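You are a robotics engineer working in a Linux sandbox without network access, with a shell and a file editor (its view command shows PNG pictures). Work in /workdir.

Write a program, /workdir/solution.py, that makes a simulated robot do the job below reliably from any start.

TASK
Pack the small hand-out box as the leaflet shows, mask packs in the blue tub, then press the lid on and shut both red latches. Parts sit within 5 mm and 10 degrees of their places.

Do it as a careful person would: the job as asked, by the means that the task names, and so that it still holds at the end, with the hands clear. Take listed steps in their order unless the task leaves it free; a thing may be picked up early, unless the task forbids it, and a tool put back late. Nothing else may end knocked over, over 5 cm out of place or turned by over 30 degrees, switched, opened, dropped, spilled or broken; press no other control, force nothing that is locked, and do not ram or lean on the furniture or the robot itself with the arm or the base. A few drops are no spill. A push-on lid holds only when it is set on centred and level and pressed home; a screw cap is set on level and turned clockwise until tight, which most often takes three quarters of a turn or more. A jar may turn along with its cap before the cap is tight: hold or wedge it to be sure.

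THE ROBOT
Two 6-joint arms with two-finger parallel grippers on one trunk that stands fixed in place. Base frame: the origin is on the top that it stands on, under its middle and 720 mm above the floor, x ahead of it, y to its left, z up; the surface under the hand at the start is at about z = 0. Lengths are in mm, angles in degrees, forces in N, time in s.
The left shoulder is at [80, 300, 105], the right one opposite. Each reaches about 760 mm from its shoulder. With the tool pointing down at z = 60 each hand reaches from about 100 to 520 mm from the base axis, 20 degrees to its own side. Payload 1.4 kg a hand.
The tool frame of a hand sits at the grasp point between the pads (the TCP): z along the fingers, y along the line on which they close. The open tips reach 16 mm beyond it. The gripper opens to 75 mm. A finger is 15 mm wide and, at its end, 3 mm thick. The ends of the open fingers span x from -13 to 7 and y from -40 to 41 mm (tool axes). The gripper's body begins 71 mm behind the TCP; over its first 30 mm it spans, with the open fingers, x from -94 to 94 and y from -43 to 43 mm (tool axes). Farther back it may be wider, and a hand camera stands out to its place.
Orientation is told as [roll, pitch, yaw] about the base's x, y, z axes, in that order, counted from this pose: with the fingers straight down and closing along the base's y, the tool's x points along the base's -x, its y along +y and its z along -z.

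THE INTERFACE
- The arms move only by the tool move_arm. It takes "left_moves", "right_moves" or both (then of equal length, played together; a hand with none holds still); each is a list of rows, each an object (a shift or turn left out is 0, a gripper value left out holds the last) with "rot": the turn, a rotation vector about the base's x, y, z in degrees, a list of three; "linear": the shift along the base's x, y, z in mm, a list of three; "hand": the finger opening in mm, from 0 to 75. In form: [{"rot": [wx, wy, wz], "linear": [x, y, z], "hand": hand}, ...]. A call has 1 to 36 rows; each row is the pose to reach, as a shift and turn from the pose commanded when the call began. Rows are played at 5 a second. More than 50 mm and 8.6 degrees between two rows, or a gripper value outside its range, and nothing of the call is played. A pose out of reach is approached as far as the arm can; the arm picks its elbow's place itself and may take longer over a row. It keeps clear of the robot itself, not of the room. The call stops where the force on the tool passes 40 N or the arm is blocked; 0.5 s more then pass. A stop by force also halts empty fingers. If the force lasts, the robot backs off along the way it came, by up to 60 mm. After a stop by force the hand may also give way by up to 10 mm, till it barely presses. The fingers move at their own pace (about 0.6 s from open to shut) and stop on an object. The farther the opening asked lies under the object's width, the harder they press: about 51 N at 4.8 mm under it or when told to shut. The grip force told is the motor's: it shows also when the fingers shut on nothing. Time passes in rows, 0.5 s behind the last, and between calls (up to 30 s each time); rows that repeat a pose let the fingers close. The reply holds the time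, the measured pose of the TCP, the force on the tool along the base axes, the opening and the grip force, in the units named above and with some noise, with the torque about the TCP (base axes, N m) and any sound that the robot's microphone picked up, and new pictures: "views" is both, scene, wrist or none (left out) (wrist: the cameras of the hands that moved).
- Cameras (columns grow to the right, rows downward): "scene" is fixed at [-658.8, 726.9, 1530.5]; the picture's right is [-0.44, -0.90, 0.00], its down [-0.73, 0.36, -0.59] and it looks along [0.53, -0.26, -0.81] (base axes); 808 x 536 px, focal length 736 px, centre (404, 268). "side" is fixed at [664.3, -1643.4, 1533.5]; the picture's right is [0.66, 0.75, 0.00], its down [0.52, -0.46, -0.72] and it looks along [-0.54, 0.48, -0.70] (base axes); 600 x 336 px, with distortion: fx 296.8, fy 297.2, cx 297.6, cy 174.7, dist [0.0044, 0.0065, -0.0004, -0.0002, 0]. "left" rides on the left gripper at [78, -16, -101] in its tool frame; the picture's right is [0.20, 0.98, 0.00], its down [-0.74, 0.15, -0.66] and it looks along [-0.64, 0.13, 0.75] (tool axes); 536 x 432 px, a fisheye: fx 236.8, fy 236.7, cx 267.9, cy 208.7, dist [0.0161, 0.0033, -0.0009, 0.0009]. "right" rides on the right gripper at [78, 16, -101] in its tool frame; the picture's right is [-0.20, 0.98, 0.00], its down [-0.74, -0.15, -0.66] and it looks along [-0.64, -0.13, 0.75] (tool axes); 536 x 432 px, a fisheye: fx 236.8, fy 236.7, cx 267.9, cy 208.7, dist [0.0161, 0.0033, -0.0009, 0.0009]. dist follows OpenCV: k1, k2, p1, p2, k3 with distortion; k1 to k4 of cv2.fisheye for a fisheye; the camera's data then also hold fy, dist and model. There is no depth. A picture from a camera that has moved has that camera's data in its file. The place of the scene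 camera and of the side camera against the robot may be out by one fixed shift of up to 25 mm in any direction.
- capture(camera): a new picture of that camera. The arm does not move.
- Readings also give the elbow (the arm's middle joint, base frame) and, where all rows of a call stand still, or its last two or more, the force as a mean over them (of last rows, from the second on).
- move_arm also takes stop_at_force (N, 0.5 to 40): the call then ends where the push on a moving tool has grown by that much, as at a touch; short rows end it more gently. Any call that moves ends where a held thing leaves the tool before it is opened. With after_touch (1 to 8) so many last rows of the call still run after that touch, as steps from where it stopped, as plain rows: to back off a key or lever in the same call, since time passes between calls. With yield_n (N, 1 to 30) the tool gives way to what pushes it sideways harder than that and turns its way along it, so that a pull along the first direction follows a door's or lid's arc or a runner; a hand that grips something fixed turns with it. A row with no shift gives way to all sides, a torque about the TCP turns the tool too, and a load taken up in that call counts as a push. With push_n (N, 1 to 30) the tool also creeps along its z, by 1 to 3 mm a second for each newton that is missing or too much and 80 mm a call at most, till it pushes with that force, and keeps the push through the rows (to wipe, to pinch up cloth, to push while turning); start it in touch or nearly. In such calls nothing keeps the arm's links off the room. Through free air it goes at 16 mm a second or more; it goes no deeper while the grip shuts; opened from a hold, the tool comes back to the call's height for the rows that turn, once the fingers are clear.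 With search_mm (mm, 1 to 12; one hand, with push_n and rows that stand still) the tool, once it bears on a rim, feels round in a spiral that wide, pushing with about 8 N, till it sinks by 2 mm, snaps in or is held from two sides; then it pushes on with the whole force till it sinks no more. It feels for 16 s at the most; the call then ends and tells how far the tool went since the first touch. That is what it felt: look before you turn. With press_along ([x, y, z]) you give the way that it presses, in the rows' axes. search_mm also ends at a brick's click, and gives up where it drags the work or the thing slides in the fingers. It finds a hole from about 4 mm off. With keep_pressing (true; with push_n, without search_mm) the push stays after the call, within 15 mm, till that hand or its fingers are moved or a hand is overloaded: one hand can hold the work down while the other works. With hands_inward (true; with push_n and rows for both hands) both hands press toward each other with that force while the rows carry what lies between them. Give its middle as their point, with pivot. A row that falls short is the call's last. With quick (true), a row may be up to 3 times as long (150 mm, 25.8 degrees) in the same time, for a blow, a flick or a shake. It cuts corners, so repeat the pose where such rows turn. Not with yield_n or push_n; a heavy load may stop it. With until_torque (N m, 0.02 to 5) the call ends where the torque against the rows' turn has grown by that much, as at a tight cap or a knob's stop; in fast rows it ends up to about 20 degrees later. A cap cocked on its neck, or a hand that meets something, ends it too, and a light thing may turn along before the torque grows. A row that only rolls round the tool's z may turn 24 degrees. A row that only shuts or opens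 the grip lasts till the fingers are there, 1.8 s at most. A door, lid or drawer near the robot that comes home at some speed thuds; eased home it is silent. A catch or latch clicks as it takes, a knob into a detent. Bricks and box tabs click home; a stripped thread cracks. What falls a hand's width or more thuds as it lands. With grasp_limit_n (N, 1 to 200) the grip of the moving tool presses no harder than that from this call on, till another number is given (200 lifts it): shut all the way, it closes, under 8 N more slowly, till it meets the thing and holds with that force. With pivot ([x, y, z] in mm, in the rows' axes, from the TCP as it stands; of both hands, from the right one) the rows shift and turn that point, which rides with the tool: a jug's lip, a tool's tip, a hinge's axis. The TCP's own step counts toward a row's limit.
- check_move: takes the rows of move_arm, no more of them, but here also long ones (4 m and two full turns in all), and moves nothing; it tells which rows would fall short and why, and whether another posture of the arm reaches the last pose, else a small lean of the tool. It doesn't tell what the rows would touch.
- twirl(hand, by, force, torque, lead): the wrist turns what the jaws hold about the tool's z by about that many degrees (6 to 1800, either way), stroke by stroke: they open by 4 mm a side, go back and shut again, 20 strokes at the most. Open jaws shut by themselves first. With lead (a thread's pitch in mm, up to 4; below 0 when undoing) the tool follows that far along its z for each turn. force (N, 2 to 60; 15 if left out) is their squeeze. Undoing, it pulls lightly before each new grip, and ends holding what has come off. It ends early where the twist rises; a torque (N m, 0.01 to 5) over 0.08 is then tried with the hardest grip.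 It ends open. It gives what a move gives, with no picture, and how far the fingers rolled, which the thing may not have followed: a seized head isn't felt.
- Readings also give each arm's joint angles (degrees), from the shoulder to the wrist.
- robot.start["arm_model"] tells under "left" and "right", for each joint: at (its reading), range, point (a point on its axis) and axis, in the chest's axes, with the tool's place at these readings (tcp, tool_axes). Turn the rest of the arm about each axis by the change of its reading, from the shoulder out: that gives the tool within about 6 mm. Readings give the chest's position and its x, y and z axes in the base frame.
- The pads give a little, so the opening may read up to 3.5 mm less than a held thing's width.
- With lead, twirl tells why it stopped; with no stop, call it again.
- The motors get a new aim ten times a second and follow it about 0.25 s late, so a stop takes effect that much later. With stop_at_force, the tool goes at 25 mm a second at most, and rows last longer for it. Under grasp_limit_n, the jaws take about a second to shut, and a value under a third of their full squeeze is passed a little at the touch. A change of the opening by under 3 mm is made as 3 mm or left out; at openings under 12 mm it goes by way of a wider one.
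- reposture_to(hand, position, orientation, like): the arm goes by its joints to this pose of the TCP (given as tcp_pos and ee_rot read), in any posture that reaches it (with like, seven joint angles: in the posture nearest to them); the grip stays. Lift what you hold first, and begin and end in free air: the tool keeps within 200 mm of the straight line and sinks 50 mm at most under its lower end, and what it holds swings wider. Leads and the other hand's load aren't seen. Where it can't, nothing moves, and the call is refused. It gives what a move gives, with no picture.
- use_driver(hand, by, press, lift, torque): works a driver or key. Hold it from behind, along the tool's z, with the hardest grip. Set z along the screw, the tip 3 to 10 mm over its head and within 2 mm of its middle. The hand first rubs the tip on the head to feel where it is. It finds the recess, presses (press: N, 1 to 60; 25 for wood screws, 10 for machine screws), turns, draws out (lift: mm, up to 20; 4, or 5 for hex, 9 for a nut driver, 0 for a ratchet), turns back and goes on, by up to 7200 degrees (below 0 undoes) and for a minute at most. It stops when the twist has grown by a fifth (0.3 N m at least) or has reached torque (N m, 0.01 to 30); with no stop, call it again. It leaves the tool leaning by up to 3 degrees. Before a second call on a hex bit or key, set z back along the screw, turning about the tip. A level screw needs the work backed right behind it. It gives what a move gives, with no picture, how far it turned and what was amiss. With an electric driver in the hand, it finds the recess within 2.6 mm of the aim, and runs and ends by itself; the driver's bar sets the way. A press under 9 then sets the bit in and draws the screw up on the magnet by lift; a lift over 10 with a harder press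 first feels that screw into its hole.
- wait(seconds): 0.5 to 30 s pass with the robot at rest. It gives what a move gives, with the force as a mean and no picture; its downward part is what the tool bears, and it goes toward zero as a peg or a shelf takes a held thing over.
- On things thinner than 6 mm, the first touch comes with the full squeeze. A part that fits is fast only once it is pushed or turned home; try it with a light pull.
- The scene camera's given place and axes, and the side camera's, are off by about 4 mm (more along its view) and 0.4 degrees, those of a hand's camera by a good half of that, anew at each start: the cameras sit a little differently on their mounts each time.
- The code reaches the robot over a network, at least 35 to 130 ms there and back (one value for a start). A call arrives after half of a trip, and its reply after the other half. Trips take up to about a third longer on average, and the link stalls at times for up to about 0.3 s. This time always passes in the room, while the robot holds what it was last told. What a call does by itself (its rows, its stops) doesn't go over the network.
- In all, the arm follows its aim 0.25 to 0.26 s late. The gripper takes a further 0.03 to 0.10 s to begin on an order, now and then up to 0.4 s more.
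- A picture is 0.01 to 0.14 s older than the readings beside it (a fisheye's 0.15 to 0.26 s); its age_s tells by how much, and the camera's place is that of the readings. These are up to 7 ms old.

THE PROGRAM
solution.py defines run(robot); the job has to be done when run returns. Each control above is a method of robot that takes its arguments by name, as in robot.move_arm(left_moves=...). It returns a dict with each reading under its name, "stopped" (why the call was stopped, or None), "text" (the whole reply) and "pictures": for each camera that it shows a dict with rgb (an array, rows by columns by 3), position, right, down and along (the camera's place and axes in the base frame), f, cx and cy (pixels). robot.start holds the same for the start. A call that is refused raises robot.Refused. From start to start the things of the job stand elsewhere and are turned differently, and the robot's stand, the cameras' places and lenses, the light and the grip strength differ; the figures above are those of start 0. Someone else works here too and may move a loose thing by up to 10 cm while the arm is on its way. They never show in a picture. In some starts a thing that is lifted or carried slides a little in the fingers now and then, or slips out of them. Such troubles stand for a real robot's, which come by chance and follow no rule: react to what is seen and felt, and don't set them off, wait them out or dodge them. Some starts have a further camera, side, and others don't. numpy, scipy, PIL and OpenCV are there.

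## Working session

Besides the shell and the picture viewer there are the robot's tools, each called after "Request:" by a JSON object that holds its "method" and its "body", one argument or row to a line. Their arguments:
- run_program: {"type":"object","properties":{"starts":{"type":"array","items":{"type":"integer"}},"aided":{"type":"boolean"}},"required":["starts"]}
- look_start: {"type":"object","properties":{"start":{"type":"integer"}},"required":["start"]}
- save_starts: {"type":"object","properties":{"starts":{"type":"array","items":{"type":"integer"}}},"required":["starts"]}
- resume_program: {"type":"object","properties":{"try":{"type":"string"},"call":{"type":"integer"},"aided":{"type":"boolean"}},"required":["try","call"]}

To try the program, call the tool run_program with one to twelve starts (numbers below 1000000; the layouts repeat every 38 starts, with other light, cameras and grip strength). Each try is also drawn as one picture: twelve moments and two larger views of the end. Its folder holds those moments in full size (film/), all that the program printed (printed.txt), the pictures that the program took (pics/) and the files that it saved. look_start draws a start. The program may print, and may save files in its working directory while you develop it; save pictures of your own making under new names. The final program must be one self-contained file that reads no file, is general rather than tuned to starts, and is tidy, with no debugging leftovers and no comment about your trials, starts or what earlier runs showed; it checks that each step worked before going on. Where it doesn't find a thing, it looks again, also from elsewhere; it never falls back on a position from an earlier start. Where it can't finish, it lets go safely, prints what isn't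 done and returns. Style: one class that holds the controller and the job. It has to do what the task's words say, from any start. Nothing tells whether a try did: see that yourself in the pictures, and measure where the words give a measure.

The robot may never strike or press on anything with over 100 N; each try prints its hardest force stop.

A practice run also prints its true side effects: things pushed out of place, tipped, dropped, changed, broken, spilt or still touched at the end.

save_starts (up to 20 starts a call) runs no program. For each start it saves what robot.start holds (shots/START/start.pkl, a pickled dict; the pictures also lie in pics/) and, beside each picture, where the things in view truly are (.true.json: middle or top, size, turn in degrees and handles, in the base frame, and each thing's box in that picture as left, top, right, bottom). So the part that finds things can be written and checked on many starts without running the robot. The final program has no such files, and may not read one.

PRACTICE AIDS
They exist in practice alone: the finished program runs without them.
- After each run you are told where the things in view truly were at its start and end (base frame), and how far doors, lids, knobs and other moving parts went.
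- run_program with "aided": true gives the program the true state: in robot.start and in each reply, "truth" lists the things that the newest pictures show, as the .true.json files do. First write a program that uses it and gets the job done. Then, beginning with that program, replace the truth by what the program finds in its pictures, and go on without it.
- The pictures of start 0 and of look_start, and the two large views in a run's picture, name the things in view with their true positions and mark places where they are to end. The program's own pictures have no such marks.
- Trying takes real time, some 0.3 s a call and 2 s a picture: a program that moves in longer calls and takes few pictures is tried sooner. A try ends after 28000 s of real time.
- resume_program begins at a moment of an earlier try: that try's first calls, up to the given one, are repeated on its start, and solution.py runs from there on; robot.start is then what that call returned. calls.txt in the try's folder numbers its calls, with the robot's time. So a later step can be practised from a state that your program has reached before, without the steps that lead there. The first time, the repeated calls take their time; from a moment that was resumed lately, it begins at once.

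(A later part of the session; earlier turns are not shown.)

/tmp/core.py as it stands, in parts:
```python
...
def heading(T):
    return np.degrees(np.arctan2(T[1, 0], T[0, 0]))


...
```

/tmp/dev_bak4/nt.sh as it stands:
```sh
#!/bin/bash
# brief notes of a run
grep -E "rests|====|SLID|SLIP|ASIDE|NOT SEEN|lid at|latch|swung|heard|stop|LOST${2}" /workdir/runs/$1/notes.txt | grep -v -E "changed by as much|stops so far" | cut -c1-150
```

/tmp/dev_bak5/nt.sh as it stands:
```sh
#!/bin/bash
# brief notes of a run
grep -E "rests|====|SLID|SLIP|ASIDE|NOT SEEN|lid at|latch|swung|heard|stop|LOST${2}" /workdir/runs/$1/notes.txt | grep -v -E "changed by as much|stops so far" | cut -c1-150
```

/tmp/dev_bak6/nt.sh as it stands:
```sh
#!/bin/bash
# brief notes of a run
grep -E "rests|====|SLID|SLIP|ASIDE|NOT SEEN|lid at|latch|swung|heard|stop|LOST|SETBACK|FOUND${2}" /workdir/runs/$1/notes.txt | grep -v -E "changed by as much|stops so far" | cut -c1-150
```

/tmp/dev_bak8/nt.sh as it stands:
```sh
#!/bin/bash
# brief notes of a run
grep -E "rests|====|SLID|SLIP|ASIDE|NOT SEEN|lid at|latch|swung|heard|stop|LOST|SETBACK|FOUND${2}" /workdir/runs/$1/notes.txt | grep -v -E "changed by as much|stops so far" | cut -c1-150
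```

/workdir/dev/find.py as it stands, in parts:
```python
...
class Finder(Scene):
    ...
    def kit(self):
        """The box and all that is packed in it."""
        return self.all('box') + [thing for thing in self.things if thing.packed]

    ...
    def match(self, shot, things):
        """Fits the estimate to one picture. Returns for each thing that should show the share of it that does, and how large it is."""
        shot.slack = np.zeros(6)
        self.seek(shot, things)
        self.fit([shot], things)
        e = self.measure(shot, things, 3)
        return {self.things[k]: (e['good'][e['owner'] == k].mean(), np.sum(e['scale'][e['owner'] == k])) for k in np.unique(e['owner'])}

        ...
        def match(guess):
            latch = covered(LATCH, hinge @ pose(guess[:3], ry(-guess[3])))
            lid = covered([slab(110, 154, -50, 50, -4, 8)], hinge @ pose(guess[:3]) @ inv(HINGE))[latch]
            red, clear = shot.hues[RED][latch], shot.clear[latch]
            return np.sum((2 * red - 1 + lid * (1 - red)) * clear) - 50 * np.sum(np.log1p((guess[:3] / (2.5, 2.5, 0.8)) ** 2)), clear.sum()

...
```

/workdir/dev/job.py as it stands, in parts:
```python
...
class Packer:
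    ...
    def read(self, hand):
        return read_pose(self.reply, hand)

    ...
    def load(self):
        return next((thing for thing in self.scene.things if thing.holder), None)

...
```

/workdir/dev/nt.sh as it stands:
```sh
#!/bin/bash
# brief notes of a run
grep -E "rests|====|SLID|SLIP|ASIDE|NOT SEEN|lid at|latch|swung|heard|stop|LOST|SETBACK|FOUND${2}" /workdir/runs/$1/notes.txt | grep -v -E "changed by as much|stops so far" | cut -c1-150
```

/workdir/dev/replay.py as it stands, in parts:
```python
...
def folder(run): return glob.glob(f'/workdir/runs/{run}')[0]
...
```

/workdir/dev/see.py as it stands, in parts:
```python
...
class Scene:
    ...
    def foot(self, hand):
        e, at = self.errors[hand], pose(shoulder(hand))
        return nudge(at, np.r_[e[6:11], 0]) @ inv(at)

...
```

```bash
cd /workdir/dev; cat > t62.py <<'E'
from replay import *
run=sys.argv[1]
for f in sorted(glob.glob(folder(run)+'/ck/*.pkl')):
    st=load(f); sc=st['scene']
    if sc.things:
        k=sc.kit()[0]; print(os.path.basename(f)[:3],k.kind,k.T[:3,3].round(1),round(heading(k.T),1), 'foot',sc.foot('left')[:3,3].round(1), sc.errors['left'][6:9].round(1))
E
python3 t62.py 040_start152; cat lk.py
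```

```text
019 box [238.3 209.9   0.2] 91.2 foot [ 5.8  3.9 -3.6] [ 4.2  3.6 -1.9]
033 box [237.6 211.5   0.2] 91.0 foot [ 5.4  3.7 -3.2] [ 3.7  3.7 -2.1]
046 box [237.7 211.4   0.1] 91.3 foot [ 7.5  3.8 -3.4] [ 5.7  3.8 -2.6]
058 box [237.4 211.4   0.1] 91.4 foot [ 6.1  3.  -3.9] [ 4.4  3.1 -3. ]
072 box [237.2 211.1   0.1] 91.4 foot [ 7.   2.5 -3.9] [ 5.3  2.6 -3. ]
084 box [238.1 211.3   0.1] 91.3 foot [ 6.4  2.5 -4. ] [ 4.6  2.6 -3.1]
097 box [239.5 215.2   0.1] 91.7 foot [ 6.3  3.4 -3.2] [ 4.5  3.4 -2.3]
104 box [239.4 215.2   0.1] 91.5 foot [ 6.5  3.9 -3.2] [ 4.7  4.  -2.4]
116 box [238.1 216.3   0.1] 92.0 foot [ 6.6 -0.  -2.8] [ 4.8  0.  -2. ]
131 box [238.4 212.5   0.1] 91.3 foot [ 6.2  1.8 -2.6] [ 4.4  1.8 -1.8]
146 box [239.3 208.2   0.1] 91.2 foot [ 6.3  1.9 -2.1] [ 4.6  2.  -1.2]
162 box [238.3 206.6   0.1] 91.4 foot [ 6.2  1.8 -2.1] [ 4.5  1.8 -1.2]
179 box [238.9 205.8   0.1] 91.1 foot [ 7.   2.1 -2. ] [ 5.2  2.1 -1.1]
196 box [238.1 204.2   0. ] 91.2 foot [ 6.9  2.  -1.9] [ 5.2  2.  -1. ]
209 box [238.8 205.3  -0. ] 91.4 foot [ 8.   1.7 -1.9] [ 6.2  1.7 -0.9]
221 box [239.1 204.7  -0. ] 91.5 foot [ 8.1  0.9 -2.6] [ 6.3  0.9 -1.6]
233 box [238.2 203.7  -0.1] 91.0 foot [ 7.9  0.2 -2.4] [ 6.2  0.2 -1.3]
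245 box [239.9 204.   -0.1] 91.1 foot [ 8.3  0.4 -2.4] [ 6.6  0.3 -1.3]
258 box [238.8 203.6  -0.1] 91.2 foot [ 6.8 -1.4 -2.5] [ 5.  -1.4 -1.4]
270 box [238.8 204.5  -0.1] 91.2 foot [ 6.8 -1.2 -2.5] [ 5.1 -1.2 -1.4]
283 box [236.3 199.9  -0.1] 93.1 foot [ 7.6  0.6 -4.5] [ 5.8  0.5 -3.4]
291 box [236.  198.9  -0.1] 93.1 foot [ 7.7  1.1 -4.7] [ 5.9  1.1 -3.6]
297 box [237.  198.8  -0.1] 93.1 foot [ 8.4  1.4 -4.4] [ 6.6  1.4 -3.3]
309 box [236.4 198.9  -0.1] 93.2 foot [ 7.6  1.1 -5.4] [ 5.7  1.1 -4.4]
317 box [238.7 200.5  -0.1] 93.0 foot [ 8.4  1.9 -5.3] [ 6.5  1.9 -4.2]
329 box [236.8 198.5  -0.2] 93.3 foot [ 9.6  2.5 -5.2] [ 7.7  2.5 -4.2]
355 box [236.3 198.6  -0.2] 93.0 foot [10.   2.5 -5.6] [ 8.1  2.6 -4.6]
363 box [236.5 198.5  -0.2] 93.0 foot [10.3  2.5 -5.4] [ 8.4  2.5 -4.5]
406 box [235.7 200.3  -0.2] 92.9 foot [10.9  4.9 -5.6] [ 9.   5.  -4.7]
412 box [236.  200.4  -0.2] 92.9 foot [11.1  5.1 -5.6] [ 9.2  5.1 -4.6]
454 box [235.9 200.9  -0.2] 93.5 foot [11.9  6.3 -5.7] [10.   6.4 -4.7]
455 box [240.3 196.6  -0.2] 91.0 foot [ 9.6  7.  -6.2] [ 7.8  7.  -5.3]
458 box [202.1 160.7  -0. ] 76.9 foot [ 9.4  7.1 -6.4] [ 7.5  7.1 -5.4]
465 box [202.1 161.   -0. ] 76.9 foot [ 9.3  7.4 -6.3] [ 7.4  7.4 -5.4]
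484 box [213.3 171.7  -0. ] 73.7 foot [ 5.3  9.1 -5.4] [ 3.5  9.1 -4.5]
494 lid [200.5 160.9  68.8] -105.3 foot [ 4.2 10.7 -4.8] [ 2.4 10.7 -3.9]
511 lid [207.9 159.8  69.3] -104.7 foot [ 5.3  9.8 -4.7] [ 3.4  9.9 -3.8]
514 lid [205.4 165.3  68.6] -104.5 foot [ 7.3 11.3 -6. ] [ 5.5 11.4 -5.2]
532 lid [202.4 164.2  68.7] -104.4 foot [ 5.3 11.4 -6.5] [ 3.4 11.5 -5.6]
from replay import *
run=sys.argv[1]; L=log(run); ims=[]; names=sys.argv[2].split(',')
for n in names:
    f=glob.glob(f'{folder(run)}/look/{int(n):03d}.jpg') if n[0]!='+' else []
    if f: im=cv2.imread(f[0])[:,:,::-1]
    else:
        im=cv2.resize(list(filled(L[int(n)][2])['pictures'].values())[0]['rgb'][:304],None,fx=1.5,fy=1.5,interpolation=cv2.INTER_CUBIC); im=(255*(im/255.)**0.7).astype(np.uint8)
    ims.append(im)
sheet(ims,labels=names)
```

```bash
cd /workdir; for d in runs/0[2-4]*; do [ -f $d/notes.txt ] || continue; n=$(grep -c "leant on\|hit\b\|struck\|bump" $d/notes.txt); [ $n -gt 0 ] && echo "$d $n: $(grep -o "the [a-z]* [a-z ]* leant on something, up to [0-9]* N" $d/notes.txt | sed 's/leant on something, up to//' | sort -k5 -n | tail -1) calls $(grep "leant on" $d/notes.txt | cut -d' ' -f1 | head -8 | tr '\n' ' ')"; done; cat runs/03[5-9]*/notes.txt runs/040*/notes.txt | grep TEXT | sed 's/^[0-9]* TEXT//' | sed 's/[0-9.]\+/N/g' | sort | uniq -c | sort -rn | head -30 | cut -c1-230
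```

```text
runs/020_start9 1: the left upper arm  6 N calls 250 
runs/027_start45 8: the left upper arm  51 N calls 264 265 266 267 268 269 284 285 
runs/027_start46 2: the left upper arm  8 N calls 249 250 
runs/030_start56 64: the left forearm  72 N calls 11 13 15 16 26 28 30 41 
runs/032_start66 4: the right forearm  8 N calls 157 158 237 238 
runs/033_start70 6: the left forearm  5 N calls 91 92 102 103 147 148 
runs/040_start152 52: the left upper arm  23 N calls 337 339 341 342 343 344 345 346 
    140  ['stops so far: N']
     64  ['heard: click']
     37  ['the left upper arm leant on something, up to N N', 'stops so far: N']
     32  ['heard: snap']
     15  ['the left upper arm leant on something, up to N N']
      2  ['heard: click', 'stops so far: N']
      1  ['heard: thud']
      1  ['heard: snap', 'stops so far: N']
```

```bash
cd /workdir; bash dev/nt.sh 040_start148 | grep -v "rests.*True" | cut -c1-150 | head -70; sed -n 100,215p dev/solution_039.txt
```

```text
19 68 ==== tub left 7.6 lean 0 at [54. 72. 37.] [589.7  96.8] -> [14.   0.  28.2] 
26 108    in hand [ 0.5 -0.4  4.8 -0.3  0.5  0.7] 2.5 SLID
31 123 rests [-92.1  -6.9  24.9] 80.8 False ([30], 0.71, 153)
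31 123 ==== tub right 6.3 lean 0 at [54.  0. 37.] [247.4 -59.4] -> [-79.   0.   4.] 
45 168 ==== mask right 1.5 lean 0 at [ 0.  0. 47.] [206.4 129.5] -> [ 0. 34.  3.] 
57 204 ==== mask left 2.4 lean 0 at [ 0.  0. 47.] [388.4 517.2] -> [0. 0. 3.] 
70 244 ==== mask left 2.0 lean 0 at [ 0.  0. 47.] [422.1 114. ] -> [  0. -34.   3.] 
77 266    in hand [-0.1  0.   5.2 -0.  -1.   0.1] 17.2 SLID
83 279 ==== mask left 2.2 lean 0 at [ 0.  0. 47.] [381.5 203.7] -> [ -0. -68.   3.] 
95 316 ==== mask left 8.0 lean 0 at [17.  0. 47.] [233.8 308.3] -> [ 0. 68.  3.] 
107 354    in hand [-24.7   0.3  -5.5  -0.2 -30.9   0.4] 17.2 SLID
107 354 SETBACK a mask would not go in
109 363 stop ['row 7 (row 7: joint 4 at its end (1 is at the shoulder); short by 4.0 mm and 1.0 de [-10.4   2.2   1.4   2.1   2.1  -0.2] [0.8, -0.6, -
115 376 rests [-6.  91.4 -7.8] 26.0 False ([10], 0.68, 38)
115 376 ==== mask right 2.3 lean 0 at [ 0.  0. 47.] [328.5 106.8] -> [ 0. 68.  3.] 
134 430    in hand [-37.    0.   -9.6   0.  -47.8   0.1] 17.2 SLID
135 436    in hand [-16.6  -0.7 -38.7   1.  -50.1  -0.9] 17.2 SLID
139 453    in hand [  5.7  -0.  -19.   -0.  -31.5   0. ] 17.2 SLID
139 453 SETBACK a mask would not go in
144 469 NOT SEEN ([-42], 0.0, 80)
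150 FOUND mask [ 446.8 -267.4    9. ] [-0.0, 1.0, 0.0] -91 []
150 498 ==== pick mask right 4.7 lean 0 at [28.  0. 28.] [ 0.2 -1.  -0. ] [ 446.8 -267.4    9. ]
156 521 ==== pass 5.0 [17.  0. 47.] 0.0 [252.9 -18.3 159. ] [-0.4  0.5  0.8]
174 579 rests [-92.   97.8  -7.7] 8.6 False ([28], 1.0, 38)
174 579 ==== mask right 2.2 lean 0 at [ 0.  0. 47.] [248.6 112. ] -> [ 0. 68.  3.] 
187 621 ==== wipes right 1.3 lean 0 at [ 0.  0. 47.] [ 339.9 -255.8] -> [33.3 34.   4. ] 
202 661 ==== wipes right 1.9 lean 0 at [ 0.  0. 47.] [ 336.9 -458.5] -> [33.3  0.   4. ] 
217 703 ==== wipes right 1.9 lean 0 at [ 0.  0. 47.] [ 260.2 -337. ] -> [ 33.3 -34.    4. ] 
232 742 ==== wipes right 2.2 lean 0 at [ 0.  0. 47.] [ 223.8 -242.9] -> [33.3 68.   4. ] 
248 785 ==== wipes right 2.5 lean 0 at [ 0.  0. 47.] [ 487.7 -227.1] -> [ 33.3 -68.    4. ] 
254 803 stop stopped in row 5 (right hand): the held thing left the tool; the commanded pose is no [ 264.2 -226.3  -10.6   -2.3  -17.7   81.2] [0.3, -
255 804 SLIPPED wipes [ 490.3 -222.   139.4] set()
255 804 SETBACK a wipes slipped out of the fingers
261 FOUND wipes [ 522.2 -222.8   10.5] [0.0, -1.0, 0.0] -89 []
261 831 ==== pick wipes right 3.9 lean 0 at [28.  0. 28.] [ 0. -1. -0.] [ 522.2 -222.8   10.5]
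262 841 stop ['row 19 (row 19: joint 4 at its end (1 is at the shoulder); short by 6.0 mm and 2.0  [ 7.1  5.4  1.1  1.4 -1.3  0.1] [2.1, 0.4, 0.8]
267 855 ==== pass 4.2 [17.  0. 47.] 0.0 [252.9 -18.3 159. ] [-0.4  0.5  0.8]
284 908 rests [ 58.1 109.5  -3.8] 7.3 False ([23], 0.85, 52)
284 908 ==== wipes left 2.3 lean 0 at [ 0.  0. 47.] [290.4 108.8] -> [ 33.3 -68.    4. ] 
299 946 ==== bottle right 1.6 lean 0 at [ 0.  0. 58.] [ 197.6 -424.3] -> [103.2 -34.    4. ] 
312 985 ==== bottle right 1.8 lean 0 at [ 0.  0. 58.] [ 434.5 -472.2] -> [103.2 -68.    4. ] 
324 1020 ==== bottle right 1.9 lean 0 at [ 0.  0. 58.] [ 503.1 -380.2] -> [103.2  -0.    4. ] 
336 1054 ==== bottle right 2.3 lean 0 at [ 0.  0. 58.] [518.8 -49.4] -> [103.2  34.    4. ] 
349 1092 ==== bottle right 6.6 lean 0 at [ 0.  0. 58.] [604.4 -78.2] -> [103.2  68.    4. ] 
361 1128    in hand [-0.8 -0.8  9.1  0.4  6.7 -0.2] 18.4 SLID
363 1137    in hand [-4.3 -0.3  5.5  0.  -3.  -0. ] 18.4 SLID
369 1150    in hand [ 5.3  0.1 -6.3 -0.   5.1  0. ] 18.4 SLID
371 1159    in hand [-7.6 -0.4  8.4  0.  -7.7 -0. ] 18.4 SLID
377 1172    in hand [ 7.7  0.3 -9.1 -0.1  7.2  0.1] 18.4 SLID
379 1181    in hand [-6.4 -0.3  8.5  0.  -5.4 -0. ] 18.4 SLID
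385 1194    in hand [ 6.1  0.4 -8.  -0.2  5.1  0.1] 18.4 SLID
385 1194 SETBACK a bottle would not go in
390 1211 rests [ 65.1 -69.8  -3.4] 1.2 False ([21], 0.8, 46)
390 1211 ==== bottle left 2.8 lean 0 at [ 0.  0. 58.] [ 247.8 -214.4] -> [103.2  68.    4. ] 
403 1252 ==== lid left 3.7 lean -10 at [ 0.  0. 31.] [579.7 355.9] -> [-0.   0.  70.2] 
415 1294    lid at 0 [ 0.2  0.7  1.5  0.2 -0.2 -0.4]
417 TEXT ['heard: snap']
420 1303 ==== room right 7.0 [25.  0.  0. -0.  0. 60.]
431 1336 ==== latch left [369.1  83.6]
433 1344 latch -14.0 [-1.  2.  0.] 1.0
439 1358    swung 39.8 [ 1.8 -0.8 -1.7] [ 4.8  2.7 -1.9]
441 1364 latch 80.0 [-0.5  0.  -0. ] 0.9
447 TEXT ['heard: click']
449 1379 latch 88.5 [-0.5  0.   0. ] 0.9
449 1379 ==== latch right [ 231.1 -217.9]
451 1389 latch -14.0 [-1.   0.   0.5] 1.0
457 1403    swung 36.0 [ 1.9  1.2 -1.6] [-2.  -2.1 -2.4]
459 1412 latch 78.5 [0. 0. 0.] 1.0
465 TEXT ['heard: click']
467 1426 latch 87.0 [ 0.  -0.5 -0.2] 1.0
# ---------------------------------------------------------------- the arms

SIDE = {'left': 1.0, 'right': -1.0}
LOW = np.array([-148.0, -88, 28, -88, 2, -118])
HIGH = np.array([173.0, 118, 175, 88, 178, 118])
UPPER, FORE, WRIST, HAND, CRANK = 264.0, (245.0, 60.0), 74.0, 166.3, 44.0


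def shoulder(hand):
    return np.array([60.0, 300 * SIDE[hand], 105.0])


def chain(hand, q):
    """Joint points, joint axes and the tool's pose at the joint angles q."""
    s = SIDE[hand]
    R1 = rz(-s * q[0])
    R2, R3, R4 = R1 @ ry(q[1]), R1 @ ry(q[1] + q[2] - 90), R1 @ ry(q[1] + q[2] + q[3] - 180)
    R5 = R4 @ rx(s * (q[4] - 90))
    R = R5 @ rz(s * q[5]) @ DOWN
    p1 = shoulder(hand)
    p2 = p1 + R1[:, 0] * 20
    p3 = p2 + R2[:, 2] * UPPER
    p4 = p3 + R3[:, 0] * FORE[0] + R3[:, 2] * FORE[1]
    p5 = p4 - R4[:, 2] * WRIST
    axes = [-s * UP, R1[:, 1], R1[:, 1], R1[:, 1], s * R4[:, 0], s * R5[:, 2]]
    return np.array([p1, p2, p3, p4, p5, p5]), np.array(axes), pose(p5 + R[:, 2] * HAND + R[:, 0] * CRANK, R)


def fk(hand, q):
    return chain(hand, q)[2]


def ik(hand, T):
    """Joint angles for one or many tool poses, elbow up. Beyond the arm's length the elbow comes out straight."""
    s, R = SIDE[hand], T[..., :3, :3]
    x, y, z = np.moveaxis(T[..., :3, 3] - R[..., 2] * HAND - R[..., 0] * CRANK - shoulder(hand), -1, 0)
    yaw, M = np.arctan2(y, x), R * np.diag(DOWN)
    ahead = np.cos(yaw) * M[..., 0, 2] + np.sin(yaw) * M[..., 1, 2]
    across = np.cos(yaw)[..., None] * M[..., 1, :] - np.sin(yaw)[..., None] * M[..., 0, :]
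    pitch = np.arctan2(ahead, M[..., 2, 2])
    r, z = np.hypot(x, y) - 20 + WRIST * np.sin(pitch), z + WRIST * np.cos(pitch)
    d, f = np.hypot(r, z), np.hypot(*FORE)
    lean = np.arctan2(r, z) - np.arccos(np.clip((UPPER ** 2 + d * d - f * f) / (2 * UPPER * d), -1, 1))
    fore = np.arctan2(FORE[1], FORE[0]) - np.arctan2(z - UPPER * np.cos(lean), r - UPPER * np.sin(lean))
    roll, turn = np.arcsin(np.clip(-across[..., 2], -1, 1)), np.arctan2(across[..., 0], across[..., 1])
    return np.degrees(np.stack([-s * yaw, lean, fore - lean, pitch - fore, s * roll, s * turn], -1)) + (0, 0, 90, 90, 90, 0)


def margin(q):
    """Degrees left to the nearest end of a joint's range."""
    return np.minimum(q - LOW, HIGH - q).min(-1)


def polar(hand, out, r, z, pitch=0.0, turn=0.0):
    """A tool pose told from an arm's foot: bearing and turn count outward, pitch counts inward."""
    s = SIDE[hand]
    R = rz(s * out)
    return pose(shoulder(hand) * (1, 1, 0) + R[:, 0] * r + UP * z, R @ ry(pitch) @ rz(s * turn) @ DOWN)


def read_pose(reply, hand):
    R = Rotation.from_euler('xyz', reply[hand + '_ee_rot'], degrees=True).as_matrix()
    return pose(reply[hand + '_tcp_pos'], R @ DOWN)


def other(hand):
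    return 'left' if hand == 'right' else 'right'


# ---------------------------------------------------------------- shapes

GREY, GREEN, BLUE, ORANGE, RED, DARK, LIGHT = range(7)


def rounded(l, w, r, z, n=4):
    a = np.radians(np.linspace(0, 90, n))
    q = np.c_[l - r + r * np.cos(a), w - r + r * np.sin(a)]
    q = np.vstack([q, q[::-1] * (-1, 1), -q, q[::-1] * (1, -1)])
    return np.c_[q, np.full(len(q), float(z))]


def ring(r, z):
    return rounded(r, r, r, z, 6)


def slab(x0, x1, y0, y1, z0, z1):
    return np.array([[x0, y0, z0], [x1, y1, z1]], float)


def corners(b):
    return np.array([[x, y, z] for x in b[:, 0] for y in b[:, 1] for z in b[:, 2]])


def pebble(b, r):
    """Points on a block whose edges are rounded."""
    ways = unit(np.indices((2, 2, 2)).reshape(3, -1).T[1:] * 1.0)
    return np.vstack([c + np.sign(c - b.mean(0)) * (ways - 1) * r for c in corners(b)])


# A mark is a colour, a half width, points and, for print on a side, the axes along which that side faces outward.

def outline(colour, *points, facing=None):
    """A convex body that is seen as a patch of one colour."""
    return colour, 0.0, np.vstack(points).astype(float), facing


def line(half, *points, colour=GREY, facing=None):
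    """A bright strip along a polyline."""
    return colour, half, np.vstack(points).astype(float), facing


# The lid's height on the box, a latch's hinge as told from the lid, and the latch's plate, lip and tab.
SEAT = 70.2
HINGE = pose((163, 0, -17))
LATCH = [slab(-1.5, 27.7, -35, 35, -1.5, 1.5), slab(25.2, 27.7, -33.3, 33.3, 0, 17.8), slab(24.9, 27.4, -21.6, 21.6, -11.2, 0)]
OPEN_LATCH = np.array([[x, s * y, z] for x, y, z in ((158, 33.8, 59), (184.5, 33.8, 51.7), (190, 29.6, 68.3)) for s in (1, -1)])
```

```bash
cd /workdir; awk '$1>=95 && $1<=144' runs/040_start148/notes.txt | grep -v " line \| TEXT" | sed 's/stopped in row [0-9]* ([a-z]* hand): the force on the tool changed by as much as was asked;/T/' | cut -c1-150; echo; awk '$1>=349 && $1<=372' runs/040_start148/notes.txt | grep -v " TEXT" | sed 's/stopped in row [0-9]* ([a-z]* hand): the force on the tool changed by as much as was asked;/T/' | cut -c1-150
```

```text
95 316 look [-0.1 -0.1  0.1  0.  -0.   0. ] bo0.81/141 li0.76/116 
95 316 rests [ 0.6 -0.3  0.4] 1.4 True ([26, -21, -23], 0.97, 38)
95 316 ==== mask left 8.0 lean 0 at [17.  0. 47.] [233.8 308.3] -> [ 0. 68.  3.] 
96 321 look [-0.1  0.2 -0.1 -0.1 -0.   0. ] bo0.86/109 
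97 324 look [-0.1  0.1  0.  -0.  -0.   0. ]  
97 324    over [ 1.5 -0.6 -0.5 -0.3 -0.3 -0.3]
99 329    at [ 0.7  0.   0.1 -0.2 -0.1 -0.2]
100 331 grip 17.2 16.2
100 331    slant 0 0
101 338 look [ 0.  -0.1  0.1  0.   0.   0. ] bo0.78/179 ma*1.00/39 
101 338    in hand [-0.7 -0.4  2.1  0.1 -0.6 -0.5] 17.2 
102 341 look [ 0.1 -0.   0.1  0.   0.  -0. ] bo0.75/183 ma*1.00/39 wi1.00/102 
102 341    in hand [-0.4  0.  -0.   0.  -0.4 -0. ] 17.2 
102 341    over [ 1.6 -3.9 56.9 -2.4 -0.8  0.3]
104 347    down 30.0 [ 0.3  4.6 34.6  1.2 -0.5 -0.3]
105 348 stop T  [ 6.9  2.9 33.3  1.1 -3.1 -0.4] [-1.9, 6.8, -1.6]
105 348    down -4 [ 9.4  3.7 30.6  1.1 -3.1 -0.3]
106 351 stop T  [ 9.8  2.1 28.2  1.  -4.6 -0.3] [-2.2, 7.3, -1.8]
106 351    down -4 [13.6  3.  26.   1.  -4.6 -0.2]
107 354 look [-0.  -0.2  0.1  0.1 -0.   0. ] bo0.87/176 ma*1.00/37 
107 354    in hand [-24.7   0.3  -5.5  -0.2 -30.9   0.4] 17.2 SLID
107 354 SETBACK a mask would not go in
109 363 stop ['row 7 (row 7: joint 4 at its end (1 is at the shoulder); short by 4.0 mm and 1.0 de [-10.4   2.2   1.4   2.1   2.1  -0.2] [0.8, -0.6, -
111 370 stop T  [-2.4  0.3 31.3 -0.6  0.7  0.6] [-1.1, 0.2, -1.7]
111 370    down -4 [-3.1 -0.5 27.7 -0.6  0.7  0.6]
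112 371 stop T  [-1.4 -0.7 31.4 -0.7  0.4  0.6] [-5.0, 2.7, -1.2]
112 371    down -4 [-1.8 -1.6 27.8 -0.7  0.3  0.6]
113 373 stop T  [-1.3 -1.5 31.  -0.7  0.2  0.3] [-4.1, 2.1, -1.1]
113 373    down -4 [-1.6 -2.4 27.4 -0.8  0.2  0.3]
115 376 look [ 0. -0.  0.  0. -0. -0.] tu0.59/39 
115 376 rests [-6.  91.4 -7.8] 26.0 False ([10], 0.68, 38)
115 376 ==== mask right 2.3 lean 0 at [ 0.  0. 47.] [328.5 106.8] -> [ 0. 68.  3.] 
117 385 look [-0.  -0.1 -0.   0.  -0.   0. ] bo0.76/133 
118 388 look [-0.1 -0.2 -0.1  0.  -0.   0. ] bo0.72/148 
118 388    over [-3.1 -1.6 -5.8 -0.2  0.  -0.2]
122 397    at [-0.1 -1.  -0.2 -0.4  0.2 -0.1]
123 399 grip 17.2 16.3
123 399    slant 0 0
124 404 look [-0.  -0.   0.1  0.   0.   0. ] bo0.78/164 li0.78/152 ma*0.26/28 wi0.93/105 
124 404    in hand [-0.1  0.1  1.5  0.1 -0.5  0.1] 17.2 
125 407 look [-0.1 -0.1  0.   0.  -0.   0. ] bo0.76/176 li0.76/147 ma*0.37/27 wi0.93/112 
125 407    in hand [-0.1  0.1  0.6  0.1  0.1  0.3] 17.2 
125 407    over [-6.3 -1.3 58.5 -0.1  0.8  0.2]
130 418    down 30.0 [-2.5 -0.4 31.2 -0.2  0.5  0.1]
131 421 stop stopped in row 10 (right hand): the force on the tool changed by as much as was asked [-2.  -0.  14.1 -0.1  0.3  0.4] [-2.9, -1.0, 0.7]
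131 421    down -4 [-2.6 -0.1 10.2 -0.   0.3  0.4]
132 422 stop T [-2.1  0.3 14.2 -0.   0.2  0.4] [-2.5, -1.1, -0.2]
132 422    down -4 [-2.5  0.1 10.3 -0.   0.2  0.4]
133 426 look [ 0.  -0.  -0.1 -0.  -0.  -0. ] bo0.58/155 li0.78/151 ma*0.13/31 
133 426    in hand [ 0.3 -0.1  3.5 -0.  -3.3 -0. ] 17.2 
133 426    slant 1.0 9
134 430 look [ 0.   0.   0.1 -0.  -0.   0. ] bo0.53/155 li0.80/171 ma*0.48/31 
134 430    in hand [-37.    0.   -9.6   0.  -47.8   0.1] 17.2 SLID
135 436 look [-0.1 -0.1  0.1  0.  -0.   0. ] bo0.51/191 tu0.72/103 li0.75/170 ma*0.68/30 wi0.99/120 
135 436    in hand [-16.6  -0.7 -38.7   1.  -50.1  -0.9] 17.2 SLID
135 436    over [ 57.1  13.6  92.3  27.2 -86.   -5.3]
136 446 stop stopped in row 36 (right hand): the force on the tool changed by as much as was asked [-29.7  -1.5  25.9   0.9   7.4  -1. ] [-3.1, -1.7, 
137 448 stop T [ -9.4   1.8 134.8   3.6  -6.8  -4.4] [-1.8, -1.0, -1.7]
137 448    down 30.0 [ 20.3  13.8  40.7  25.8 -71.4  -7.8]
138 450 stop T [-11.6   1.6 132.5   3.4  -6.2  -4.5] [-2.5, -1.4, 2.4]
138 450    down 30.0 [ 16.5  14.   36.8  25.6 -70.2  -8.2]
139 453 look [ 0.2 -0.   0.1 -0.   0.1  0. ] bo0.67/156 ma*0.79/40 
139 453    in hand [  5.7  -0.  -19.   -0.  -31.5   0. ] 17.2 SLID
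139 453 SETBACK a mask would not go in
142 465    down -4 [-0.3 -0.6 -4.  -0.1  0.2 -0. ]
144 469 look [-0.1 -0.  -0.1 -0.  -0.1  0. ] bo0.44/83 wi0.58/48 
144 469 NOT SEEN ([-42], 0.0, 80)

349 1092 look [-0.  0. -0. -0.  0.  0.] bo0.63/266 wi0.44/30 
349 1092 rests [ 0.3 -0.2  0.3] 0.1 True ([14], 0.74, 37)
349 1092 ==== bottle right 6.6 lean 0 at [ 0.  0. 58.] [604.4 -78.2] -> [103.2  68.    4. ] 
350 1097 look [ 0.   0.  -0.2 -0.  -0.  -0. ]  
351 1100 look [ 0.   0.  -0.1  0.  -0.  -0. ]  
351 1100    over [ 0.9 -1.4  7.9  0.1 -0.6  0.8]
352 1103    line [-1.5  0.5 -7.4 -0.4  0.7  1. ]
353 1105    at [-0.4  1.5  0.7  0.1  0.2  0.5]
354 1107 grip 18.4 27.0
354 1107    slant 0 0
355 1113 look [-0.  -0.  -0.1  0.  -0.   0. ] bo0.66/219 wi0.57/31 bo*0.70/39 
355 1113    in hand [ 0.2  0.  -0.8 -0.   0.3  0. ] 18.4 
356 1117 look [-0.1 -0.1 -0.1  0.  -0.1  0. ] bo0.66/213 bo0.52/52 bo0.51/53 bo*0.83/39 
356 1117    in hand [ 0.3  0.1 -0.9 -0.   0.6  0. ] 18.4 
356 1117    over [ 1.3  0.7 40.   0.   0.4 -0.4]
357 1120    line [-1.7  0.7 -0.6 -0.3  0.2  0.5]
358 1122    line [ 0.6  0.1  0.8 -0.   0.2 -0.1]
359 1123 stop T [ 4.2  0.3 10.6  0.9 -1.1 -0.6] [-0.9, -1.6, -2.4]
359 1123    down 14.0 [ 5.2  1.3 24.4  0.9 -1.1 -0.5]
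360 1125 stop T [ 4.3  0.5 10.5  0.7 -1.1 -0.5] [-0.8, -1.4, 0.4]
360 1125    down 14.0 [ 5.4  1.3 24.4  0.7 -1.1 -0.5]
361 1128 look [-0.1 -0.   0.1  0.  -0.   0. ] bo0.77/213 wi0.53/33 bo*0.93/44 
361 1128    in hand [-0.8 -0.8  9.1  0.4  6.7 -0.2] 18.4 SLID
361 1128    slant 0 0
362 1132 look [-0.1 -0.  -0.1  0.  -0.   0. ] bo0.77/216 wi0.56/30 bo0.55/42 bo0.52/42 bo*0.95/44 
362 1132    in hand [-0.1 -0.1  0.9  0.1  0.5 -0. ] 18.4 
363 1137 look [ 0.2  0.1 -0.  -0.   0.  -0. ] bo0.61/237 bo*0.66/42 
363 1137    in hand [-4.3 -0.3  5.5  0.  -3.  -0. ] 18.4 SLID
363 1137    over [ 6.8  0.2 38.6  0.1 -2.8 -0.3]
364 1140    line [ 2.9 -0.5  0.3  0.6 -1.3 -0.9]
365 1142    line [ 0.   0.  -0.3 -0.1  0.  -0. ]
366 1144 stop T [-0.8 -0.9  2.6 -0.3 -0.   0.1] [-0.3, 0.6, 1.5]
366 1144    down 14.0 [-0.7 -1.2 16.7 -0.3 -0.   0.1]
367 1145 stop T [-0.3 -1.2 20.5 -0.2 -0.1  0.1] [0.2, -2.1, 2.5]
367 1145    down -4 [-0.4 -1.4 16.6 -0.2 -0.1  0.1]
368 1147 stop T [ 0.5 -0.9 20.8 -0.1 -0.2  0.1] [-0.2, -0.9, 0.6]
368 1147    down -4 [ 0.5 -1.  16.9 -0.1 -0.2  0.1]
369 1150 look [-0.1 -0.   0.2  0.   0.   0. ] bo0.80/207 wi0.53/31 bo0.57/40 bo0.55/40 bo*0.93/44 
369 1150    in hand [ 5.3  0.1 -6.3 -0.   5.1  0. ] 18.4 SLID
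369 1150    slant 0 0
370 1154 look [-0. -0. -0.  0.  0.  0.] bo0.79/210 wi0.56/29 bo0.51/42 bo0.51/42 bo*0.94/44 
370 1154    in hand [-0.1  0.   0.2 -0.   0.   0. ] 18.4 
371 1159 look [ 0.2  0.1 -0.  -0.   0.1  0. ] bo0.65/230 bo0.59/38 bo0.56/51 bo*0.64/40 
371 1159    in hand [-7.6 -0.4  8.4  0.  -7.7 -0. ] 18.4 SLID
371 1159    over [12.3  2.2 39.6  1.2 -7.5 -0.1]
372 1162    line [ 2.3 -0.3  0.2  0.5 -1.1 -0.7]
```

```bash
cd /workdir/dev; ls ../runs/040_start148/look | tr '\n' ' ' | cut -c1-900
```

```text
021.jpg 022.jpg 026.jpg 027.jpg 031.jpg 033.jpg 034.jpg 038.jpg 039.jpg 045.jpg 046.jpg 047.jpg 051.jpg 052.jpg 057.jpg 059.jpg 060.jpg 064.jpg 065.jpg 070.jpg 071.jpg 072.jpg 076.jpg 077.jpg 083.jpg 084.jpg 085.jpg 089.jpg 090.jpg 095.jpg 096.jpg 097.jpg 101.jpg 102.jpg 107.jpg 115.jpg 117.jpg 118.jpg 124.jpg 125.jpg 133.jpg 134.jpg 135.jpg 139.jpg 144.jpg 145.jpg 146.jpg 147.jpg 148.jpg 150.jpg 152.jpg 153.jpg 158.jpg 159.jpg 160.jpg 169.jpg 170.jpg 174.jpg 176.jpg 177.jpg 181.jpg 182.jpg 187.jpg 188.jpg 189.jpg 193.jpg 194.jpg 202.jpg 203.jpg 204.jpg 208.jpg 209.jpg 217.jpg 218.jpg 219.jpg 223.jpg 224.jpg 232.jpg 233.jpg 234.jpg 238.jpg 239.jpg 248.jpg 249.jpg 250.jpg 257.jpg 258.jpg 259.jpg 260.jpg 261.jpg 262.jpg 263.jpg 268.jpg 269.jpg 270.jpg 278.jpg 279.jpg 284.jpg 285.jpg 286.jpg 290.jpg 291.jpg 299.jpg 301.jpg 302.jpg 306.jpg 307.jpg 312.jpg 313.jpg 314.jpg 318.jpg 319.jpg 324.
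```

```bash
cd /workdir/dev; python3 lk.py 040_start148 102,115,117,118,124,125,133,134
```

```text
(no output)
```

View /workdir/v/a.png

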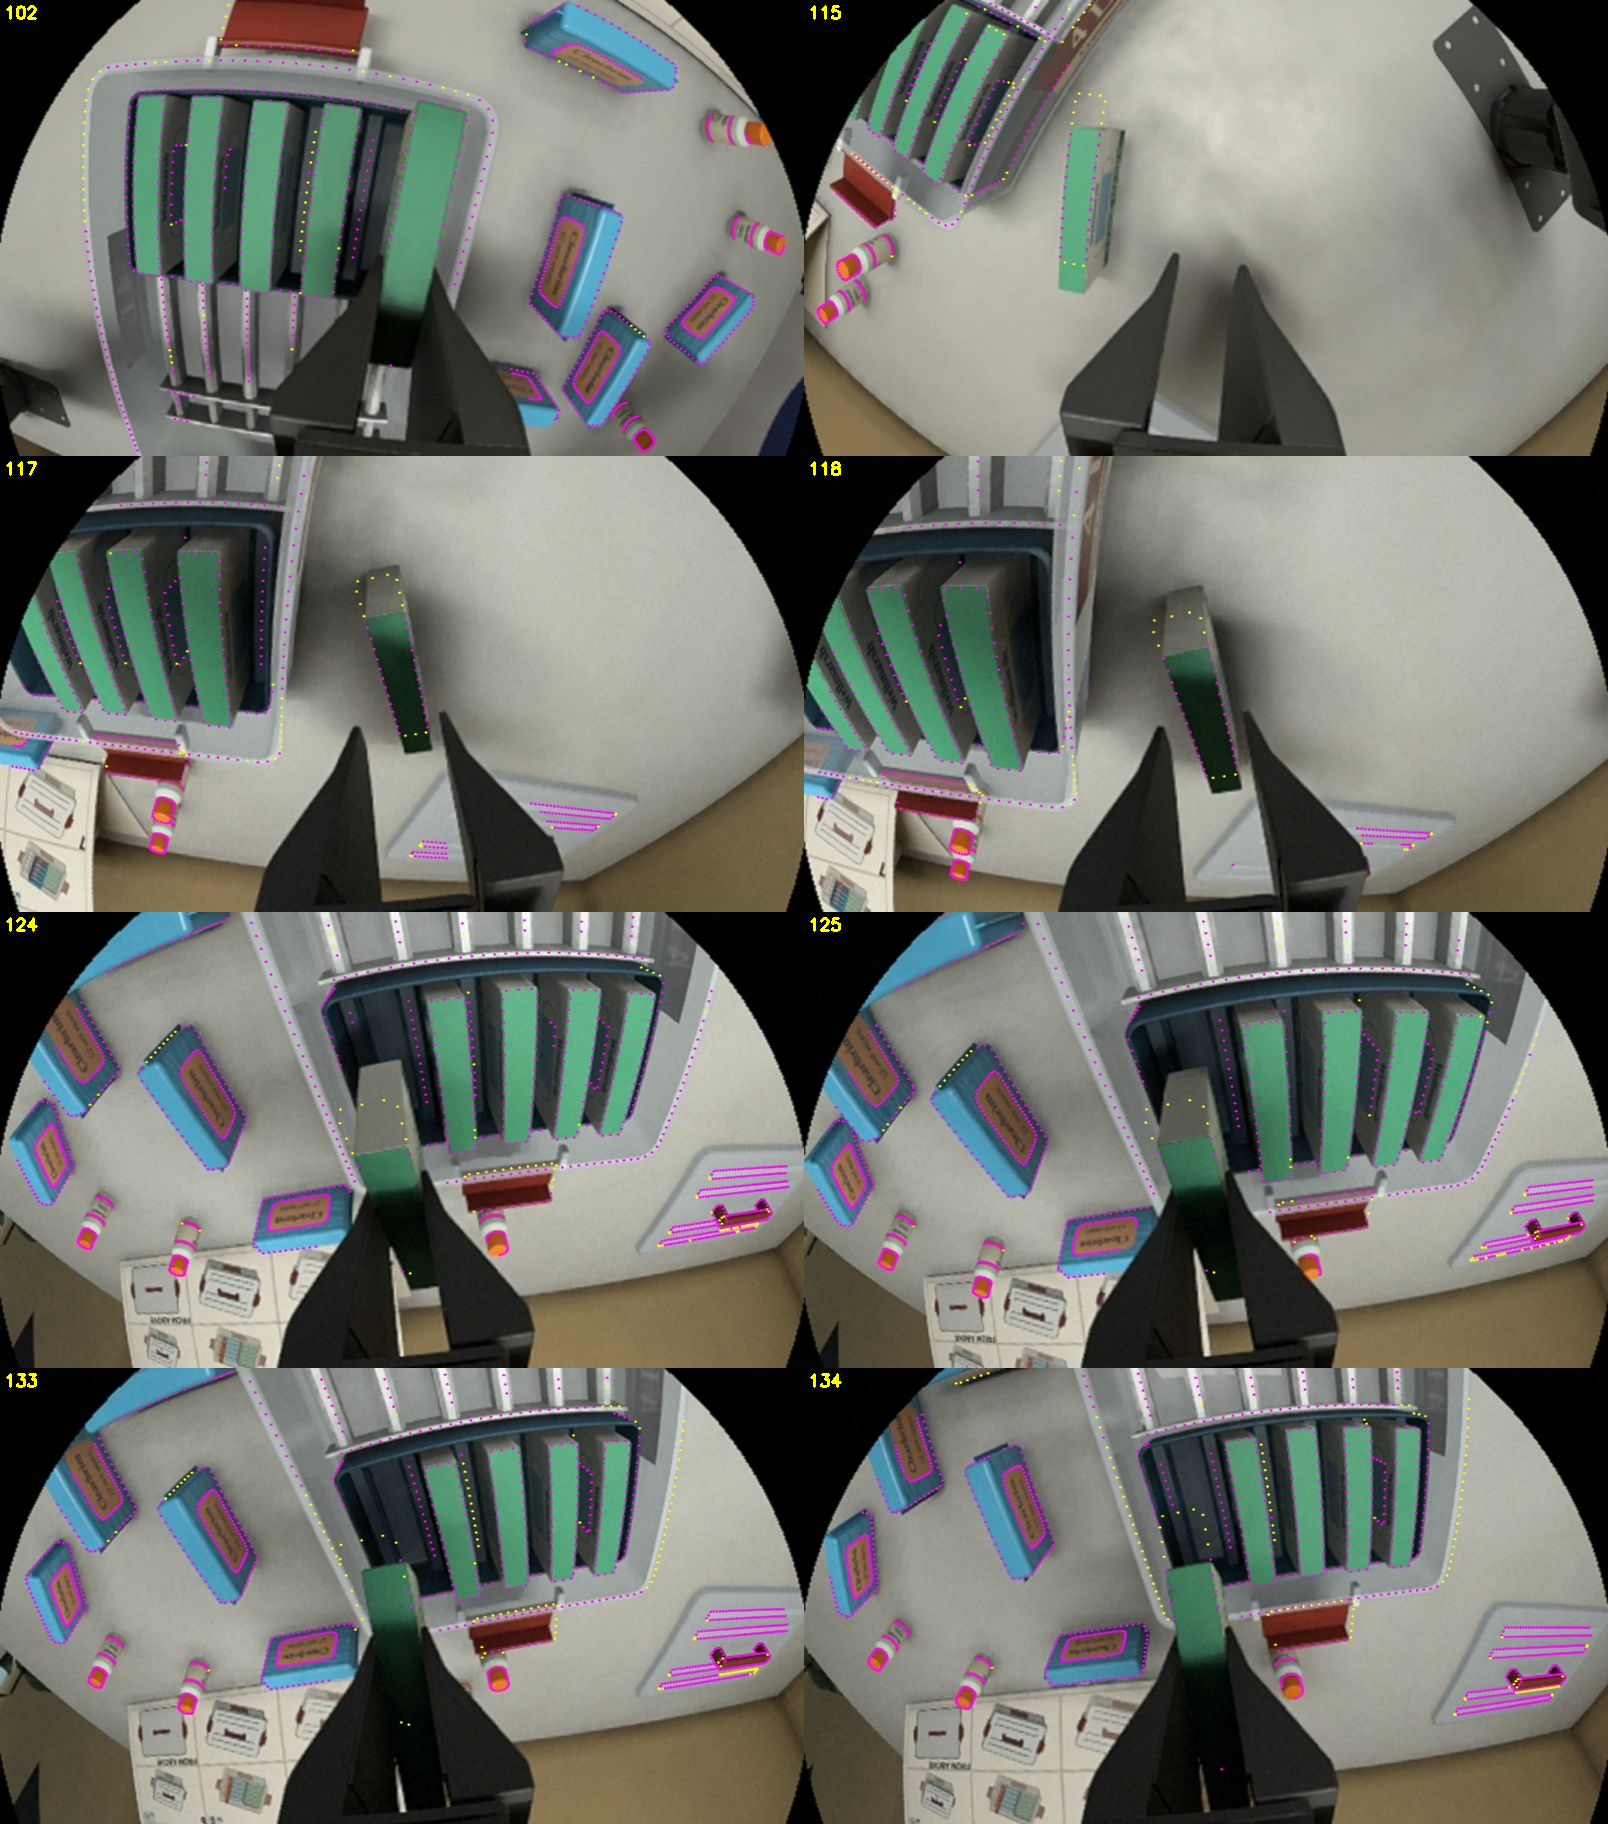

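```bash
cd /workdir/dev; cat > t63.py <<'E'
import glob,re,sys,collections
rows=[]
for d in sorted(glob.glob('/workdir/runs/0[34]*')):
    if d.split('/')[-1][:3]<'032': continue
    try: L=open(d+'/notes.txt').read().split('\n')
    except: continue
    cur=None
    for l in L:
        m=re.match(r'(\d+) \d+ ==== (mask|wipes|bottle|tub|lid) (left|right) ([\d.]+) lean (-?\d+) at \[(.*?)\] \[(.*?)\] -> \[(.*?)\]',l)
        if '====' in l:
            cur=None
            if m:
                z=float(m[8].split()[2])
                cur=dict(run=d.split('/')[-1],call=int(m[1]),kind=m[2],hand=m[3],cost=float(m[4]),final=z>2 and z!=28.2,slants=0,bad=False,place=m[8],frm=m[7]); rows.append(cur)
        elif cur:
            if 'slant' in l: cur['slants']+=1
            if 'would not go in' in l: cur['bad']=True
            if 'SLIPPED' in l: cur['final']=False
for kind in ('mask','wipes','bottle','tub'):
    for lo,hi in ((0,2),(2,3),(3,4),(4,5),(5,6.5),(6.5,20)):
        r=[x for x in rows if x['kind']==kind and x['final'] and lo<=x['cost']<hi and (kind!='wipes' or x['run']>='037')]
        print(kind,lo,hi,len(r),'retry',sum(x['slants']>1 or x['bad'] for x in r),'bad',sum(x['bad'] for x in r))
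for x in rows:
    if x['final'] and (x['slants']>1 or x['bad']) and x['kind']!='lid' and (x['kind']!='wipes' or x['run']>='037'): print(x)
E
python3 t63.py | cut -c1-220; python3 lk.py 040_start148 355,356,361,363,369,371
```

```text
mask 0 2 151 retry 0 bad 0
mask 2 3 97 retry 2 bad 2
mask 3 4 13 retry 1 bad 1
mask 4 5 9 retry 0 bad 0
mask 5 6.5 3 retry 0 bad 0
mask 6.5 20 9 retry 1 bad 1
wipes 0 2 25 retry 0 bad 0
wipes 2 3 63 retry 2 bad 0
wipes 3 4 17 retry 0 bad 0
wipes 4 5 2 retry 0 bad 0
wipes 5 6.5 2 retry 0 bad 0
wipes 6.5 20 5 retry 0 bad 0
bottle 0 2 119 retry 0 bad 0
bottle 2 3 96 retry 4 bad 0
bottle 3 4 17 retry 0 bad 0
bottle 4 5 4 retry 1 bad 1
bottle 5 6.5 2 retry 2 bad 2
bottle 6.5 20 7 retry 3 bad 2
tub 0 2 0 retry 0 bad 0
tub 2 3 0 retry 0 bad 0
tub 3 4 0 retry 0 bad 0
tub 4 5 13 retry 0 bad 0
tub 5 6.5 22 retry 1 bad 0
tub 6.5 20 23 retry 2 bad 0
{'run': '032_start67', 'call': 19, 'kind': 'tub', 'hand': 'left', 'cost': 10.3, 'final': True, 'slants': 2, 'bad': False, 'place': '-79.   0.   4.', 'frm': '543.9 125.4'}
{'run': '033_start73', 'call': 218, 'kind': 'bottle', 'hand': 'right', 'cost': 2.1, 'final': True, 'slants': 2, 'bad': False, 'place': '103.2  68.    4. ', 'frm': ' 459.6 -124.1'}
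{'run': '034_start71', 'call': 231, 'kind': 'bottle', 'hand': 'left', 'cost': 11.2, 'final': True, 'slants': 2, 'bad': False, 'place': '103.2  68.    4. ', 'frm': '644.  71.'}
{'run': '035_start114', 'call': 19, 'kind': 'tub', 'hand': 'left', 'cost': 5.5, 'final': True, 'slants': 2, 'bad': False, 'place': '-79.   0.   4.', 'frm': '537.8 255.1'}
{'run': '035_start114', 'call': 291, 'kind': 'bottle', 'hand': 'left', 'cost': 5.8, 'final': True, 'slants': 3, 'bad': True, 'place': '103.2  68.    4. ', 'frm': '169.1 -95.6'}
{'run': '035_start114', 'call': 354, 'kind': 'bottle', 'hand': 'left', 'cost': 4.0, 'final': True, 'slants': 1, 'bad': True, 'place': '103.2  68.    4. ', 'frm': '370.3 -95.3'}
{'run': '036_start127', 'call': 105, 'kind': 'mask', 'hand': 'left', 'cost': 3.2, 'final': True, 'slants': 1, 'bad': True, 'place': '  0. -68.   3.', 'frm': '381.8 713.6'}
{'run': '036_start128', 'call': 23, 'kind': 'tub', 'hand': 'left', 'cost': 9.1, 'final': True, 'slants': 2, 'bad': False, 'place': '-79.   0.   4.', 'frm': '593.1 388.5'}
{'run': '037_start124', 'call': 138, 'kind': 'wipes', 'hand': 'right', 'cost': 2.9, 'final': True, 'slants': 2, 'bad': False, 'place': '33.3 34.   4. ', 'frm': ' 493.5 -218.6'}
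{'run': '037_start129', 'call': 116, 'kind': 'wipes', 'hand': 'right', 'cost': 2.4, 'final': True, 'slants': 2, 'bad': False, 'place': '33.3  0.   4. ', 'frm': ' 330.2 -162. '}
{'run': '038_start131', 'call': 235, 'kind': 'bottle', 'hand': 'right', 'cost': 2.5, 'final': True, 'slants': 2, 'bad': False, 'place': '103.2  68.    4. ', 'frm': '545.3 -76.8'}
{'run': '038_start134', 'call': 226, 'kind': 'bottle', 'hand': 'right', 'cost': 2.4, 'final': True, 'slants': 2, 'bad': False, 'place': '103.2  68.    4. ', 'frm': ' 549.5 -274. '}
{'run': '040_start148', 'call': 95, 'kind': 'mask', 'hand': 'left', 'cost': 8.0, 'final': True, 'slants': 1, 'bad': True, 'place': ' 0. 68.  3.', 'frm': '233.8 308.3'}
{'run': '040_start148', 'call': 115, 'kind': 'mask', 'hand': 'right', 'cost': 2.3, 'final': True, 'slants': 2, 'bad': True, 'place': ' 0. 68.  3.', 'frm': '328.5 106.8'}
{'run': '040_start148', 'call': 349, 'kind': 'bottle', 'hand': 'right', 'cost': 6.6, 'final': True, 'slants': 4, 'bad': True, 'place': '103.2  68.    4. ', 'frm': '604.4 -78.2'}
{'run': '040_start152', 'call': 84, 'kind': 'mask', 'hand': 'left', 'cost': 2.7, 'final': True, 'slants': 1, 'bad': True, 'place': '  0. -68.   3.', 'frm': '597.2 387.7'}
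{'run': '040_start152', 'call': 270, 'kind': 'bottle', 'hand': 'left', 'cost': 6.3, 'final': True, 'slants': 1, 'bad': True, 'place': '103.2  68.    4. ', 'frm': '129.7 -60.3'}
{'run': '040_start152', 'call': 297, 'kind': 'bottle', 'hand': 'left', 'cost': 6.7, 'final': True, 'slants': 1, 'bad': True, 'place': '103.2  68.    4. ', 'frm': '168.4 423.7'}
{'run': '040_start154', 'call': 232, 'kind': 'bottle', 'hand': 'right', 'cost': 2.3, 'final': True, 'slants': 2, 'bad': False, 'place': '103.2  68.    4. ', 'frm': ' 545.8 -266. '}
```

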